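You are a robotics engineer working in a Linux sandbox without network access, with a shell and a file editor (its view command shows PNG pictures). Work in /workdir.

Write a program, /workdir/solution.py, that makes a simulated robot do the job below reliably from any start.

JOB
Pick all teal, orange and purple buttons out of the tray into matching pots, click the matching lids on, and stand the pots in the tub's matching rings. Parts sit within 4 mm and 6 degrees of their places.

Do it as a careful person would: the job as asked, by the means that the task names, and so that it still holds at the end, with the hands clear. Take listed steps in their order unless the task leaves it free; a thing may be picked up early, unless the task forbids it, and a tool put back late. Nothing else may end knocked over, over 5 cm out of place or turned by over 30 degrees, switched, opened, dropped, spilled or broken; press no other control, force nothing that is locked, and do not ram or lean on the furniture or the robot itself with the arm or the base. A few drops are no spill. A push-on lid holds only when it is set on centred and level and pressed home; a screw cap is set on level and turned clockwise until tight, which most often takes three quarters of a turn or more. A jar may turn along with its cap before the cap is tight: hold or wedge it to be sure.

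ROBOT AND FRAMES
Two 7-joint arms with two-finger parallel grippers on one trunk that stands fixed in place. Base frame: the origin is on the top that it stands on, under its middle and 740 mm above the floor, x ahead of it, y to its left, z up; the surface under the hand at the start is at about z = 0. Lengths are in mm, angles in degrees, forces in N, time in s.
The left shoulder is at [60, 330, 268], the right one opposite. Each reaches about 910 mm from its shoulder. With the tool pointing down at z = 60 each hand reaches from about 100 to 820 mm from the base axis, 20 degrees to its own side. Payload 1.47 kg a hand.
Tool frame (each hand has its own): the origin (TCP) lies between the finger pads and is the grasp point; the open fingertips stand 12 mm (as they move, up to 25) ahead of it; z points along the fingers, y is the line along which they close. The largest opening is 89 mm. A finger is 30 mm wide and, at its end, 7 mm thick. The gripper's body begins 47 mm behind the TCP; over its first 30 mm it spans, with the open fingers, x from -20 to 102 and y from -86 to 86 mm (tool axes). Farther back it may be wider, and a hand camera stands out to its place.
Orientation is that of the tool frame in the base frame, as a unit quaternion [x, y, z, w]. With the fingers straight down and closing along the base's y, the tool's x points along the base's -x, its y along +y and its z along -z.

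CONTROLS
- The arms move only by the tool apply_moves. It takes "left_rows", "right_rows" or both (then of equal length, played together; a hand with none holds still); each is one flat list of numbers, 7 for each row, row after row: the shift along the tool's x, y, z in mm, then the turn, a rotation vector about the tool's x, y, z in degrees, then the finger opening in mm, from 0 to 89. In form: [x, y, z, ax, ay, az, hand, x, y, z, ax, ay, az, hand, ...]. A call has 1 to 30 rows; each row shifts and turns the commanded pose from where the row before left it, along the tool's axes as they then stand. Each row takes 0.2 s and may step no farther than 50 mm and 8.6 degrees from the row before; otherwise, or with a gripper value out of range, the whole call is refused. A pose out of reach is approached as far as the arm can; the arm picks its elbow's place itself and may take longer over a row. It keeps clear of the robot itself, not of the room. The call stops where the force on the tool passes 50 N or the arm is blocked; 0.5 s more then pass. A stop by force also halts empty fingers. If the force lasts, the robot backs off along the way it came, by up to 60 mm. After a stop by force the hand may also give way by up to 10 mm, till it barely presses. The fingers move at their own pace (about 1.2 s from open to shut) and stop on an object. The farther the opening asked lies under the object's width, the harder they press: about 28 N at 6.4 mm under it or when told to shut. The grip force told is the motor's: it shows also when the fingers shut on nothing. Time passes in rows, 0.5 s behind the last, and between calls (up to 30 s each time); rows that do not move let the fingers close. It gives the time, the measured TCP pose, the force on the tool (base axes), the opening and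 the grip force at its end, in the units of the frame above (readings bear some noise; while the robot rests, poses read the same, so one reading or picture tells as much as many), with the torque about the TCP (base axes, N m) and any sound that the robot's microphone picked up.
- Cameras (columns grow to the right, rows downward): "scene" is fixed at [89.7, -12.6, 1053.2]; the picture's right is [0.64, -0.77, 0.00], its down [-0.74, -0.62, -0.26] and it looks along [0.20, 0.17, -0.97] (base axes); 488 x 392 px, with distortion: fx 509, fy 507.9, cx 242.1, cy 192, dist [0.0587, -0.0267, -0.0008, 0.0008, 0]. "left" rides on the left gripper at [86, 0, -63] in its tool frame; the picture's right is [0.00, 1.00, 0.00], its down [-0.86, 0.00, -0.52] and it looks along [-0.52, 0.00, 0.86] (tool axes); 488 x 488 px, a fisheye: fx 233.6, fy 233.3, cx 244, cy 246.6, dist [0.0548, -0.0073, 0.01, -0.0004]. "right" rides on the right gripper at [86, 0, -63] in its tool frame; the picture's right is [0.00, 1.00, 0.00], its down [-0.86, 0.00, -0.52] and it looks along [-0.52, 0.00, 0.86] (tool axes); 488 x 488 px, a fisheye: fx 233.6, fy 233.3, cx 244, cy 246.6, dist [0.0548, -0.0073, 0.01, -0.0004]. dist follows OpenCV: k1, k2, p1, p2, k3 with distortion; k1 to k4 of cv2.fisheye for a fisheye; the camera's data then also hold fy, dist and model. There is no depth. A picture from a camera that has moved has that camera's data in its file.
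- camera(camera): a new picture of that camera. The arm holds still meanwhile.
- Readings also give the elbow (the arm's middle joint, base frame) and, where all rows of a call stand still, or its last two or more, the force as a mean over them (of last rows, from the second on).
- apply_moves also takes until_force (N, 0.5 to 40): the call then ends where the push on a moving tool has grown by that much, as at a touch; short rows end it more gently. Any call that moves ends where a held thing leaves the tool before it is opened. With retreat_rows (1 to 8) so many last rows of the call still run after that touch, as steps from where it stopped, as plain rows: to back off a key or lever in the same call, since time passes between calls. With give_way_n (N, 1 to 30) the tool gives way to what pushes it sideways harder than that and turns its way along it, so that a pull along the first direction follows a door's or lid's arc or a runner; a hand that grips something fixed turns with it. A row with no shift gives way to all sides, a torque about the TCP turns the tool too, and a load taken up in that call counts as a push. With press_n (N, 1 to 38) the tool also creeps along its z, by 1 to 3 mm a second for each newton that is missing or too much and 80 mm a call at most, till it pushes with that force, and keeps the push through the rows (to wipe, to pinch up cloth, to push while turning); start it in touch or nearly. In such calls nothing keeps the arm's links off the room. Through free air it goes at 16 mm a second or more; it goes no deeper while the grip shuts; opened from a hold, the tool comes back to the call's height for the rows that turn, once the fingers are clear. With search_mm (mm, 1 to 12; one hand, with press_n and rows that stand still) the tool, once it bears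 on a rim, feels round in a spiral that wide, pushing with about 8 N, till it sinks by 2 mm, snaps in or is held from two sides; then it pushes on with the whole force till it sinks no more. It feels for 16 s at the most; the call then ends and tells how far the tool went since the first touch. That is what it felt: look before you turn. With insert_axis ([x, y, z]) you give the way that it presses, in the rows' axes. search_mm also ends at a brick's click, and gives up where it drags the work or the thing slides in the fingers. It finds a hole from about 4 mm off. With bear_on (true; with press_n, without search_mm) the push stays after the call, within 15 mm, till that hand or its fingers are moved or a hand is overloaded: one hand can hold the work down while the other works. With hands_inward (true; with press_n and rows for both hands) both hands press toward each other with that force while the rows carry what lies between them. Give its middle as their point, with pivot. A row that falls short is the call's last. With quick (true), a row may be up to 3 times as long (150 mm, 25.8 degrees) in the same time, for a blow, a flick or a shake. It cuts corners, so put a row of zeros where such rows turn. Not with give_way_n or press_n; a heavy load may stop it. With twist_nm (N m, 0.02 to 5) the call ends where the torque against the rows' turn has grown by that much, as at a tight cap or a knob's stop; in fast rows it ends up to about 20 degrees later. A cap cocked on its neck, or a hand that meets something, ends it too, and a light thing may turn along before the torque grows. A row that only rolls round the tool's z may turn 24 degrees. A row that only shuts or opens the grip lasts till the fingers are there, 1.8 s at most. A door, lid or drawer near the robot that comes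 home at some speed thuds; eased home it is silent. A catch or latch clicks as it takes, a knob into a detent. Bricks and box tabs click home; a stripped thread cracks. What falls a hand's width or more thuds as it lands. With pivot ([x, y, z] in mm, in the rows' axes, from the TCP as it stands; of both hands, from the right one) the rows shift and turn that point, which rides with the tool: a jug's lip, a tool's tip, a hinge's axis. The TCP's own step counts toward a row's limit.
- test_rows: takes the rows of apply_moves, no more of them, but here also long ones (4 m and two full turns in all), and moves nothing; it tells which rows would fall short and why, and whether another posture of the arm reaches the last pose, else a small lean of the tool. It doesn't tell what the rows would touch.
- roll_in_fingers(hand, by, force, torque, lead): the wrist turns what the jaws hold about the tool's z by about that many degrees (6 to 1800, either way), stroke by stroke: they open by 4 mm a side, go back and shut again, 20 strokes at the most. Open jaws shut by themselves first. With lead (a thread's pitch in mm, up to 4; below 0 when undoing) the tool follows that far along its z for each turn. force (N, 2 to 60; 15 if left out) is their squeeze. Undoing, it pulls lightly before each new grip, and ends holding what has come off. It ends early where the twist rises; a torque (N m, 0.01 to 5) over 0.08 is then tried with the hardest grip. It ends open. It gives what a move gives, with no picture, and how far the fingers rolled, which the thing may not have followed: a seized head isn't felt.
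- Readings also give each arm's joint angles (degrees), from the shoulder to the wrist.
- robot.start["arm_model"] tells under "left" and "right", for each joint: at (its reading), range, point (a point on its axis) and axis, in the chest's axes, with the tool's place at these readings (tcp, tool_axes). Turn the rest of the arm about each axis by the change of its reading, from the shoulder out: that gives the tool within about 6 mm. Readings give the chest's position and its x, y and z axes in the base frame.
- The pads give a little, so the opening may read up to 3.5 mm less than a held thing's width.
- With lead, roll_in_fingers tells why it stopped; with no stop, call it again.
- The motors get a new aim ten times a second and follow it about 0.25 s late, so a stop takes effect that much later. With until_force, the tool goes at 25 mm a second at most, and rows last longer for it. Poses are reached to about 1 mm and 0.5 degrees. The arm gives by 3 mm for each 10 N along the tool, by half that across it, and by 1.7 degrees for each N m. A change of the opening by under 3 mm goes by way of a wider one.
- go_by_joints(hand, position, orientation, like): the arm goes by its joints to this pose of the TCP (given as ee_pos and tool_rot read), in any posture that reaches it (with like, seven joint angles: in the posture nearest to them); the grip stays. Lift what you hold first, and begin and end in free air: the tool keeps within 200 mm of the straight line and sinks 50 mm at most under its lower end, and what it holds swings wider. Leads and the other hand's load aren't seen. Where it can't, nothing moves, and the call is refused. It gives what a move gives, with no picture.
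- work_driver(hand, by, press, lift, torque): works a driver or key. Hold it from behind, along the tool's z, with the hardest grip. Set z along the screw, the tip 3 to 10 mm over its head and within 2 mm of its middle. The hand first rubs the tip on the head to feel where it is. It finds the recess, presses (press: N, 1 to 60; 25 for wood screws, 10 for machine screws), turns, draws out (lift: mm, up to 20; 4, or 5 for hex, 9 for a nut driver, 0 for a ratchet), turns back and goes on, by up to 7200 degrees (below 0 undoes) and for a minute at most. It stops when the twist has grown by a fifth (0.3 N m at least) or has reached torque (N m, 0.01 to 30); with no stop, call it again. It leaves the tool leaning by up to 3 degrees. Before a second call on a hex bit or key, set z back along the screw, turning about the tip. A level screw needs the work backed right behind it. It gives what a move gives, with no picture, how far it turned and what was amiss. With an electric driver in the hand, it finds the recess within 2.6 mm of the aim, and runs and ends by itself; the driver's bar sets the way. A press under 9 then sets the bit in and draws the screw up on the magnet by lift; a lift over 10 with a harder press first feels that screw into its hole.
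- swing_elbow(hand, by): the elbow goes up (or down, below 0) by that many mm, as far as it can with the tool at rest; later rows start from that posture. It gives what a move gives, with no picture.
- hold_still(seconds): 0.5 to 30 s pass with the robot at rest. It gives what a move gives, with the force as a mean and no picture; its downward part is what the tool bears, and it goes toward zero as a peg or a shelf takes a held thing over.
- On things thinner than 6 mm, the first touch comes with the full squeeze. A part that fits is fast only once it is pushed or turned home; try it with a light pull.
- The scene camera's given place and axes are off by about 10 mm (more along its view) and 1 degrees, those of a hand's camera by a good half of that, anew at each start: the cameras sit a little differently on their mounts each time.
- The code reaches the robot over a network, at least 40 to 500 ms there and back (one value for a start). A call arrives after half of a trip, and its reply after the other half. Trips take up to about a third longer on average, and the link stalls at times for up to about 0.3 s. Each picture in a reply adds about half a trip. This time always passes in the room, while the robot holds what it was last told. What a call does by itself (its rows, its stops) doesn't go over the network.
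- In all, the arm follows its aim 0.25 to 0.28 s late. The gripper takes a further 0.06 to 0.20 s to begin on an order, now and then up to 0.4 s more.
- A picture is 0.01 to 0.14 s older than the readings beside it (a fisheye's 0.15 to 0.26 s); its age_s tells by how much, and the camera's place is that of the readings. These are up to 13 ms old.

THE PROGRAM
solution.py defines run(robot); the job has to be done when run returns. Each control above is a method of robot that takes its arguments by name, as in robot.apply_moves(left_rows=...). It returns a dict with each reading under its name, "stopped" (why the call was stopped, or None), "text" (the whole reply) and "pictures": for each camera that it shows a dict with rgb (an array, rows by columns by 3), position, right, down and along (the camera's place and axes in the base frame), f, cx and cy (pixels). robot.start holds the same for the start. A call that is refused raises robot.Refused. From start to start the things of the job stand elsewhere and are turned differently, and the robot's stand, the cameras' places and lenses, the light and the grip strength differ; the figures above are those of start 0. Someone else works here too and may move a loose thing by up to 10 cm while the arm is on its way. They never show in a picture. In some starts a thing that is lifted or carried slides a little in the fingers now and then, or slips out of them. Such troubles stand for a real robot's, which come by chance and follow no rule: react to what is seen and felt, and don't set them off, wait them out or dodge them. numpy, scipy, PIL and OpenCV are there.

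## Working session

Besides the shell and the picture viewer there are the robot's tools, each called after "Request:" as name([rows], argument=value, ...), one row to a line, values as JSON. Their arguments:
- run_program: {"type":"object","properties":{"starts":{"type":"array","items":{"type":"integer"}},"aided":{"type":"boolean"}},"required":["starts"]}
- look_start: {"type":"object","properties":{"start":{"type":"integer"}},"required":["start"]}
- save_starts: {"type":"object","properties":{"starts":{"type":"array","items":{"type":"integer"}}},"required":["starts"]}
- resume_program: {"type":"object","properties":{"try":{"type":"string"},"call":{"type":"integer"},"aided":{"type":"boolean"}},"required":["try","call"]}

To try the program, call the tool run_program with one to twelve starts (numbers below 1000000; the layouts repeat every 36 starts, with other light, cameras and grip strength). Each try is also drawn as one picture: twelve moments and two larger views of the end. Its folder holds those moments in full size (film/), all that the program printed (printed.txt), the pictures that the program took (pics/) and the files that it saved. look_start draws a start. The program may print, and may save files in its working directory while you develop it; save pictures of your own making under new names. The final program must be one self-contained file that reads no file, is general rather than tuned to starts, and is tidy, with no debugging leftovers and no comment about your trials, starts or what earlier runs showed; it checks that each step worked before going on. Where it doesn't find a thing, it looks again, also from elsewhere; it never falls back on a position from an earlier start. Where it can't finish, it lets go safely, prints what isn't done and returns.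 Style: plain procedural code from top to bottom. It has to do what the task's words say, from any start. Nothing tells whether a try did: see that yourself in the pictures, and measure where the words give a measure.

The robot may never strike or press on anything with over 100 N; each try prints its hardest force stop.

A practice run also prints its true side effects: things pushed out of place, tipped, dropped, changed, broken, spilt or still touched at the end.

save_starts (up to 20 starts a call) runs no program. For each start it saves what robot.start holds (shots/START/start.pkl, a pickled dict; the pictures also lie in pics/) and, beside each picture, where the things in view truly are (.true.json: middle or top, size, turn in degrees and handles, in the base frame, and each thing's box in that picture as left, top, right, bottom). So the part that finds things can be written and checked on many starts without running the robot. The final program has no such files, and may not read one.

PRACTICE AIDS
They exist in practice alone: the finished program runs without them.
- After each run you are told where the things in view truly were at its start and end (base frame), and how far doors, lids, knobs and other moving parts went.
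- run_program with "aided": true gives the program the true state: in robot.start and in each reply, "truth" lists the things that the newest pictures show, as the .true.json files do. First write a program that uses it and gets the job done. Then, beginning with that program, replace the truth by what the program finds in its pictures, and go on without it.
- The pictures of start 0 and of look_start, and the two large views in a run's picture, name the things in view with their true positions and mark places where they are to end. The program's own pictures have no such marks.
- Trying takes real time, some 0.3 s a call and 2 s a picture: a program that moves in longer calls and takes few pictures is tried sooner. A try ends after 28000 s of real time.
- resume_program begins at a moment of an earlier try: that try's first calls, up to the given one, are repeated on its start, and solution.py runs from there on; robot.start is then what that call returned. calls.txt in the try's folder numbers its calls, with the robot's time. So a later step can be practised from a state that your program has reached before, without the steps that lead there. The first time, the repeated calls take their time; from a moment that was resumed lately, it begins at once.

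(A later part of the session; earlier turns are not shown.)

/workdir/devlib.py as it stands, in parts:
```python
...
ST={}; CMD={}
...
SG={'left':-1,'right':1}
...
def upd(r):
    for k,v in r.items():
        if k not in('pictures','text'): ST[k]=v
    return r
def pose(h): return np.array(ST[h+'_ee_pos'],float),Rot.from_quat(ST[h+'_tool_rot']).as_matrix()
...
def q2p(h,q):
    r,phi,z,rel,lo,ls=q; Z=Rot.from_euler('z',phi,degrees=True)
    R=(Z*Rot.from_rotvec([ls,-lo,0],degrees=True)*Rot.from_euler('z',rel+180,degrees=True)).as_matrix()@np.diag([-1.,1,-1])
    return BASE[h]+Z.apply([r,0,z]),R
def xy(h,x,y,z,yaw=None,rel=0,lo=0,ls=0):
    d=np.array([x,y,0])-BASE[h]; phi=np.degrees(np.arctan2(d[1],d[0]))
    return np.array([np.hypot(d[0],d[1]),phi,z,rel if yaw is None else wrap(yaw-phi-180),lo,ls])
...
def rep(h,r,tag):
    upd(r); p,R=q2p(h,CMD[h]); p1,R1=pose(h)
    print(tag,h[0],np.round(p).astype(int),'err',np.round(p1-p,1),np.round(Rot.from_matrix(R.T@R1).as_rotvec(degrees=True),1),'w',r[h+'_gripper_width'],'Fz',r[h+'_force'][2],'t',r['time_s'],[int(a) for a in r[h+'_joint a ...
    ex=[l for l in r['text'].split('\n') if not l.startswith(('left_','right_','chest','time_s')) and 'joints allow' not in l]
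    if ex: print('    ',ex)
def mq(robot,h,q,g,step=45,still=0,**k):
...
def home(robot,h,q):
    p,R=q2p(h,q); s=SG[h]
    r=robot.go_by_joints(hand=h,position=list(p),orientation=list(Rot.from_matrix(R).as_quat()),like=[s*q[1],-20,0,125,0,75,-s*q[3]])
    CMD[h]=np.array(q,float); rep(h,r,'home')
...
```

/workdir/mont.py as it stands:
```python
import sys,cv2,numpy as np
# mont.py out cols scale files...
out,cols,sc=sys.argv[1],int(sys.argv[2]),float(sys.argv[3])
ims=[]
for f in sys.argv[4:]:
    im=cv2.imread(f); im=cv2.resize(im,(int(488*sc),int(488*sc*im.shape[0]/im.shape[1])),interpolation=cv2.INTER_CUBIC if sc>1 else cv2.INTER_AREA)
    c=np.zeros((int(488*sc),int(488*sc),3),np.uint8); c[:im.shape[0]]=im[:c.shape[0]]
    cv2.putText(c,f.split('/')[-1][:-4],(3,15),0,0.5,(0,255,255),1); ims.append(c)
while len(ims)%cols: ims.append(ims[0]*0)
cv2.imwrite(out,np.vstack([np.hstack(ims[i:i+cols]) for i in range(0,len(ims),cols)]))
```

View /workdir/runs/007_start18/film.png

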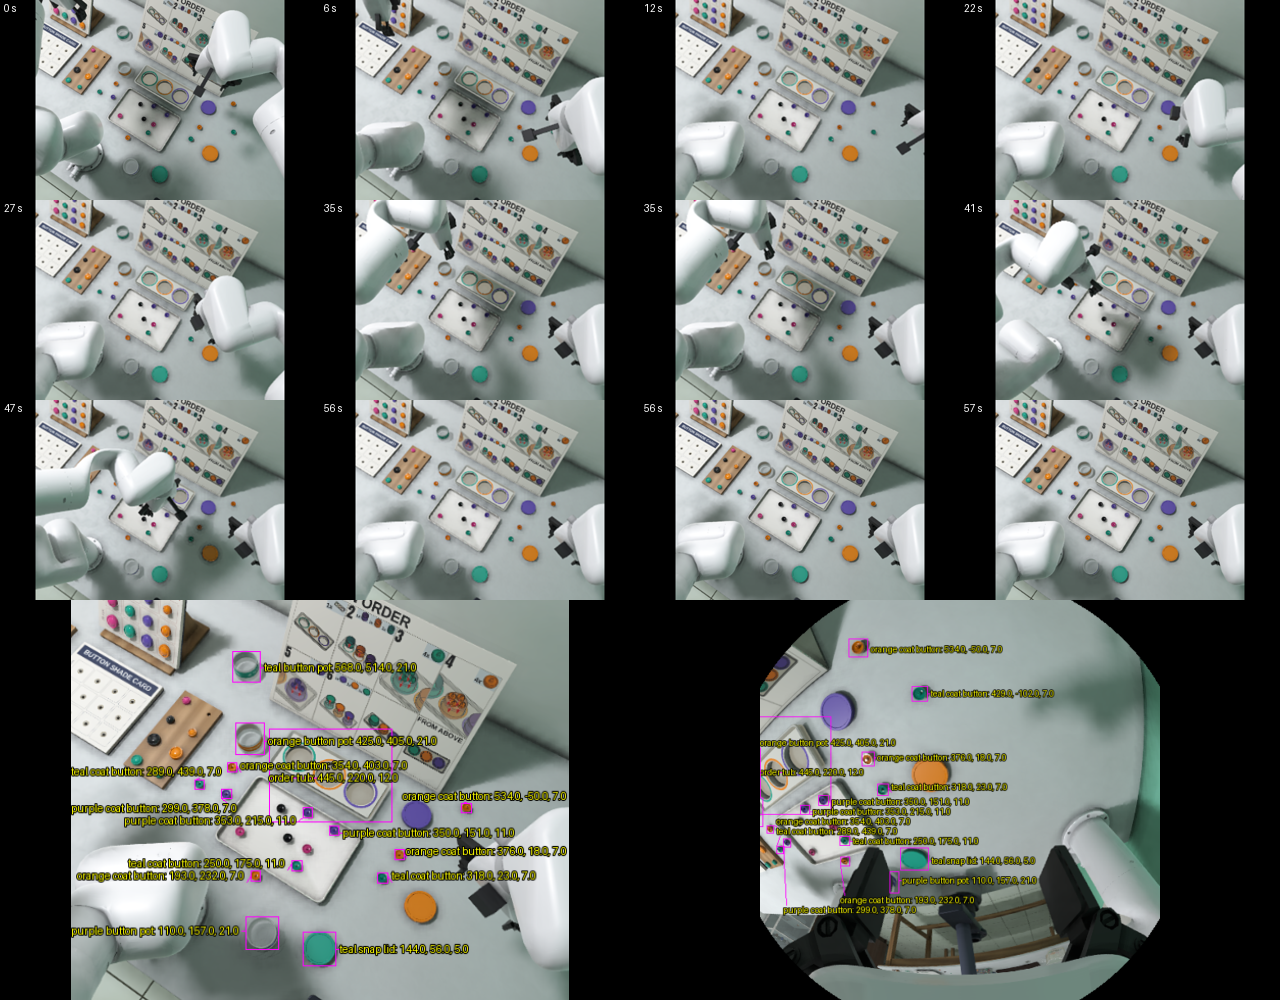

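```bash
cd /workdir; cat devlib.py > solution.py; cat >> solution.py <<'E'
sys.stdout=open('log.txt','w')
VIEWS={'right':[(430,0,230,0),(330,60,200,100),(330,40,230,170),(480,-190,230,-120),(480,-220,250,-10)],
'left':[(420,380,230,-25),(330,430,200,-100),(300,300,230,180),(270,60,230,150),(300,-60,220,-110),(330,170,170,75),(400,130,230,20)]}
PARK={'left':[300,70,330,0,0,0],'right':[300,-5,400,0,0,0]}
def run(robot):
    upd(robot.start)
    for h in('left','right'):
        p,R=pose(h); q=xy(h,*p,yaw=0); q[3]=abs(q[3])*np.sign(-SG[h]*ST[h+'_joint angles'][6]); CMD[h]=q
        q=q.copy(); q[0]=min(q[0],440) if h=='left' or q[1]<0 else 440; q[2]=330; mq(robot,h,q,89)
        q=CMD[h].copy(); q[3]=np.sign(q[3])*110; home(robot,h,q)
    mq(robot,'left',PARK['left'],89)
    for h in('right','left'):
        for x,y,z,yaw in VIEWS[h]:
            mq(robot,h,xy(h,x,y,z,yaw=yaw),89,still=1); robot.camera(camera=h)
        if h=='right':
            home(robot,h,[430,-5,380,60,0,0]); mq(robot,h,PARK[h],89)
    h='left'; rng=np.random.default_rng(1)
    for k in range(8):
        q=np.array([rng.uniform(250,450),rng.uniform(-40,20),100,rng.uniform(-90,90),0,0]); mq(robot,h,q,89); p,R=q2p(h,q); tot=np.zeros(3)
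        if k%2:
            for i in range(3):
                e=p-pose(h)[0]; tot+=e; rep(h,robot.apply_moves(left_rows=list(R.T@e)+[0,0,0,89]),'   corr')
            robot.apply_moves(left_rows=list(-R.T@tot)+[0,0,0,89])
        else:
            rep(h,robot.apply_moves(left_rows=[0,0,0,0,0,0,89]*4),'   still')
            q[2]=85; mq(robot,h,q,89,step=4); q[2]=75; mq(robot,h,q,89,step=2)
    sys.stdout.flush()
E
```

```text
(no output)
```

Request:
run_program(starts=[18])

```text
start 18: the program ran to its end; ended at 108 s after 100 calls; force stops 0; side effects: none; picture: runs/008_start18/film.png
truly, at the start (base frame, mm): order tub middle [445.0, 220.0, 12.0], turned -90.0 degrees; teal button pot middle [568.0, 514.0, 21.0], turned -120.0 degrees; teal coat button middle [318.0, 23.0, 7.0], turned 177.0 degrees; teal coat button middle [429.0, -102.0, 7.0], turned 150.0 degrees; teal coat button middle [289.0, 439.0, 7.0], turned -157.0 degrees; teal coat button middle [250.0, 175.0, 11.0], turned 105.0 degrees; orange button pot middle [425.0, 405.0, 21.0], turned 84.0 degrees; orange coat button middle [376.0, 18.0, 7.0], turned -153.0 degrees; orange coat button middle [354.0, 403.0, 7.0], turned 40.0 degrees; orange coat button middle [193.0, 232.0, 7.0], turned -17.0 degrees; orange coat button middle [534.0, -50.0, 7.0], turned 87.0 degrees; purple button pot middle [110.0, 157.0, 21.0], turned -101.0 degrees; purple coat button middle [299.0, 378.0, 7.0], turned -37.0 degrees; purple coat button middle [350.0, 151.0, 11.0], turned -100.0 degrees; purple coat button middle [353.0, 215.0, 11.0], turned -77.0 degrees; teal snap lid middle [144.0, 56.0, 5.0], turned -93.0 degrees
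truly, at the end (base frame, mm): order tub middle [445.0, 220.0, 12.0], turned -90.0 degrees; teal button pot middle [568.0, 514.0, 21.0], turned -120.0 degrees; teal coat button middle [318.0, 23.0, 7.0], turned 177.0 degrees; teal coat button middle [429.0, -102.0, 7.0], turned 150.0 degrees; teal coat button middle [289.0, 439.0, 7.0], turned -157.0 degrees; teal coat button middle [250.0, 175.0, 11.0], turned 105.0 degrees; orange button pot middle [425.0, 405.0, 21.0], turned 84.0 degrees; orange coat button middle [376.0, 18.0, 7.0], turned -153.0 degrees; orange coat button middle [354.0, 403.0, 7.0], turned 40.0 degrees; orange coat button middle [193.0, 232.0, 7.0], turned -17.0 degrees; orange coat button middle [534.0, -50.0, 7.0], turned 87.0 degrees; purple button pot middle [110.0, 157.0, 21.0], turned -101.0 degrees; purple coat button middle [299.0, 378.0, 7.0], turned -37.0 degrees; purple coat button middle [350.0, 151.0, 11.0], turned -100.0 degrees; purple coat button middle [353.0, 215.0, 11.0], turned -77.0 degrees; teal snap lid middle [144.0, 56.0, 5.0], turned -93.0 degrees
```

```bash
cd /workdir; cat runs/008_start18/log.txt | sed -e 's/ w 8.* t / t /' | cut -c1-130
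```

```text
mq l [385 531 330] err [-1.  -0.9 -0.8] [0. 0. 0.] t 0.9 [-56, -20, 20, 119, 7, 80, 141] [47, 272, 559]
home l [385 531 330] err [-0.4  0.1 -0.8] [-0.1  0.   0.3] t 2.4 [-37, -19, 4, 119, 1, 79, 108] [27, 298, 561]
mq r [372 -19 330] err [-0.4 -1.6  1.5] [-0.1 -0.1 -0. ] t 4.1 [39, -8, 4, 108, 0, 79, -135] [64, -320, 565]
home r [372 -19 330] err [0.  0.1 0.1] [0.  0.  0.1] t 5.4 [38, -7, 6, 108, 0, 79, -110] [68, -318, 567]
mq l [163 612 330] err [-0.7  0.3  1.8] [-0.2  0.1 -0. ] t 8.0 [-35, -39, -24, 130, -15, 86, 16] [-76, 261, 524]
mq r [430   0 230] err [-1.  -1.5  0.4] [ 0.1 -0.1  0.1] t 9.8 [36, 4, 5, 111, 0, 64, -137] [120, -280, 555]
mq r [330  60 200] err [ 0.3  0.3 -0.4] [0.1 0.1 0.1] t 18.1 [47, 2, 7, 118, 0, 58, 135] [97, -279, 558]
mq r [330  40 230] err [-0.2  0.1 -0.1] [ 0.2 -0.  -0.1] t 21.1 [45, -2, 8, 119, 0, 62, 63] [84, -295, 561]
mq r [ 480 -190  230] err [0.9 0.  0.1] [0.1 0.2 0.1] t 24.0 [29, -5, -11, 122, 0, 62, -40] [90, -324, 563]
mq r [ 480 -220  250] err [-0.7 -0.2  0.1] [-0.2  0.  -0. ] t 28.0 [32, -8, -16, 121, -2, 65, -153] [73, -335, 563]
home r [ 488 -367  380] err [ 0.  -0.1  0.2] [-0.1 -0.1  0.2] t 30.8 [-3, -8, -1, 101, 0, 87, -59] [68, -331, 568]
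mq r [ 359 -356  400] err [-0.1 -1.4 -1. ] [ 0.2 -0.1 -0.1] t 33.2 [-12, -32, 4, 118, 2, 94, -3] [-48, -301, 541]
mq l [420 380 230] err [ 0.1 -0.9  0.3] [-0.1  0.  -0.3] t 36.3 [-34, -22, 24, 137, 9, 64, 138] [13, 276, 554]
mq l [330 430 200] err [ 0.8 -1.3 -0.8] [ 0.   0.  -0.1] t 39.4 [-22, -35, 2, 153, 1, 62, 58] [-58, 277, 533]
mq l [300 300 230] err [ 0.  -0.4  0.9] [-0.2  0.  -0.1] t 42.6 [6, -48, 0, 155, 0, 73, 6] [-124, 350, 502]
mq l [270  60 230] err [ 0.9 -1.4  0.4] [0. 0. 0.] t 45.1 [26, -26, 22, 140, 11, 65, 12] [-30, 352, 548]
mq l [300 -60 220] err [ 0.5 -0.8 -0.3] [ 0.2 -0.1 -0.2] t 48.8 [10, -2, 47, 120, 2, 61, 127] [79, 288, 560]
mq l [330 170 170] err [ 0.3 -0.3 -0.7] [ 0.1  0.2 -0. ] t 54.4 [25, -26, 4, 152, 2, 54, -76] [-19, 362, 553]
mq l [400 130 230] err [ 0.  -0.4 -1.4] [0.2 0.2 0.1] t 56.9 [34, -14, -3, 131, 0, 62, -128] [44, 344, 566]
mq l [397 433 100] err [-1.3  0.3 -0.5] [-0.1  0.2 -0.3] t 60.8 [1, -10, -19, 151, -5, 38, -60] [52, 347, 564]
   still l [397 433 100] err [-1.   0.2 -0.5] [ 0.1  0.2 -0.1] t 62.3 [1, -10, -18, 151, -5, 38, -60] [52, 347, 564]
mq l [397 433  85] err [-1.  -0.1 -1.8] [ 0.1  0.2 -0.1] t 63.9 [1, -7, -19, 152, -4, 35, -60] [67, 347, 563]
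mq l [397 433  75] err [-0.7  0.1 -1.8] [ 0.1  0.2 -0.1] t 65.6 [1, -6, -19, 152, -3, 32, -61] [79, 345, 565]
mq l [470 170 100] err [-1.4 -1.  -0.5] [ 0.2 -0.2 -0.1] t 67.7 [20, 5, 0, 133, 0, 41, -13] [134, 302, 555]
   corr l [470 170 100] err [ 0.5  0.3 -0.6] [ 0.1 -0.   0.1] t 68.6 [20, 5, 0, 133, 0, 41, -13] [137, 300, 554]
   corr l [470 170 100] err [0.3 1.1 0.4] [ 0.1 -0.   0.1] t 69.4 [20, 5, 0, 133, 0, 41, -13] [136, 300, 555]
   corr l [470 170 100] err [-0.1 -1.  -0.2] [ 0.1 -0.   0.1] t 70.3 [20, 5, 0, 133, 0, 41, -13] [132, 302, 554]
mq l [461 219 100] err [ 0.3 -0.9 -2.5] [-0.  -0.1  0. ] t 72.6 [18, 1, -2, 138, 0, 39, 9] [120, 311, 557]
   still l [461 219 100] err [ 0.5 -0.9 -2.2] [ 0.1 -0.1  0.1] t 74.0 [18, 1, -2, 138, 0, 39, 8] [120, 311, 557]
mq l [461 219  85] err [-0. -0. -2.] [ 0.1 -0.1  0.1] t 75.6 [18, 3, -2, 139, 0, 37, 8] [128, 309, 556]
mq l [461 219  75] err [-0.6 -0.8 -2.6] [ 0.1 -0.1  0.1] t 77.4 [18, 5, -2, 139, 0, 35, 8] [135, 307, 557]
mq l [314 353 100] err [-1.3  0.7 -3.2] [-0.   0.1  0. ] t 79.3 [3, -32, -10, 169, -8, 42, 12] [-50, 344, 543]
   corr l [314 353 100] err [ 0.1 -0.2  0.8] [0.1 0.  0.1] t 80.1 [3, -32, -9, 168, -7, 43, 12] [-51, 345, 541]
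   corr l [314 353 100] err [ 0.2 -0.2  0.8] [0.1 0.  0.1] t 80.9 [3, -32, -9, 168, -7, 43, 12] [-51, 345, 541]
   corr l [314 353 100] err [ 0.4 -0.1 -0.3] [0.1 0.  0.1] t 81.7 [3, -32, -10, 168, -7, 43, 12] [-52, 346, 541]
mq l [373 370 100] err [-0.8  0.6 -1.6] [0.1 0.1 0.3] t 84.8 [11, -18, -20, 158, -10, 39, -28] [19, 358, 565]
   still l [373 370 100] err [-0.7  0.7 -1.5] [0.  0.1 0.1] t 86.2 [12, -18, -20, 158, -9, 39, -28] [19, 358, 565]
mq l [373 370  85] err [-0.6  0.4 -1.6] [0.  0.1 0.1] t 87.8 [12, -15, -21, 158, -9, 35, -28] [35, 357, 565]
mq l [373 370  75] err [-0.5  0.5 -2. ] [0.  0.1 0.1] t 89.6 [12, -13, -21, 159, -8, 33, -29] [42, 351, 562]
mq l [349 150 100] err [-1.3 -0.1 -2.4] [0.1 0.2 0.1] t 91.7 [32, -12, 0, 153, 0, 38, -17] [50, 337, 567]
   corr l [349 150 100] err [ 0.3  0.3 -0.2] [ 0.   0.1 -0. ] t 92.5 [32, -12, 0, 153, 0, 38, -17] [50, 337, 567]
   corr l [349 150 100] err [ 0.3 -1.2  0.8] [ 0.1  0.2 -0. ] t 93.3 [32, -12, 0, 153, 0, 38, -17] [51, 334, 566]
   corr l [349 150 100] err [0.4 0.5 0. ] [-0.   0.3 -0. ] t 94.1 [32, -12, 0, 153, 0, 38, -17] [51, 334, 566]
mq l [325 211 100] err [-0.   0.8 -1.6] [-0.2  0.2  0.1] t 97.5 [20, -22, 3, 163, 2, 39, 43] [-4, 352, 558]
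   still l [325 211 100] err [-0.1  0.8 -1.7] [-0.   0.2  0.3] t 99.0 [21, -22, 3, 163, 2, 39, 43] [-3, 350, 556]
mq l [325 211  85] err [-0.3 -0.1 -2.2] [-0.   0.2  0.3] t 100.5 [20, -19, 3, 164, 2, 35, 43] [13, 347, 561]
mq l [325 211  75] err [-0.7  0.5 -2. ] [-0.   0.2  0.3] t 102.3 [20, -18, 3, 164, 2, 33, 43] [21, 342, 560]
mq l [361 272 100] err [-0.6  0.7 -1.3] [ 0.1 -0.1  0. ] t 104.7 [5, -19, 6, 159, 3, 39, 83] [12, 327, 562]
   corr l [361 272 100] err [-0.4 -0.2 -0.2] [ 0.1 -0.1  0.2] t 105.5 [5, -19, 6, 159, 3, 39, 83] [12, 328, 561]
   corr l [361 272 100] err [-0.3 -0.2 -0.2] [ 0.1 -0.1  0. ] t 106.4 [5, -19, 6, 159, 3, 39, 83] [12, 328, 561]
   corr l [361 272 100] err [-0.4 -0.2 -0.2] [ 0.1 -0.1  0. ] t 107.2 [5, -19, 6, 159, 3, 39, 83] [12, 328, 561]
```

```bash
cd /workdir; python3 - <<'E'
s=open('solution.py').read()
s=s[:s.index("    h='left'; rng")]+"    sys.stdout.flush()\n"
open('solution.py','w').write(s)
E
python3 mont.py tmp/a.png 4 1 $(ls runs/008_start18/pics/*.png | grep -v 000_)
```

```text
(no output)
```

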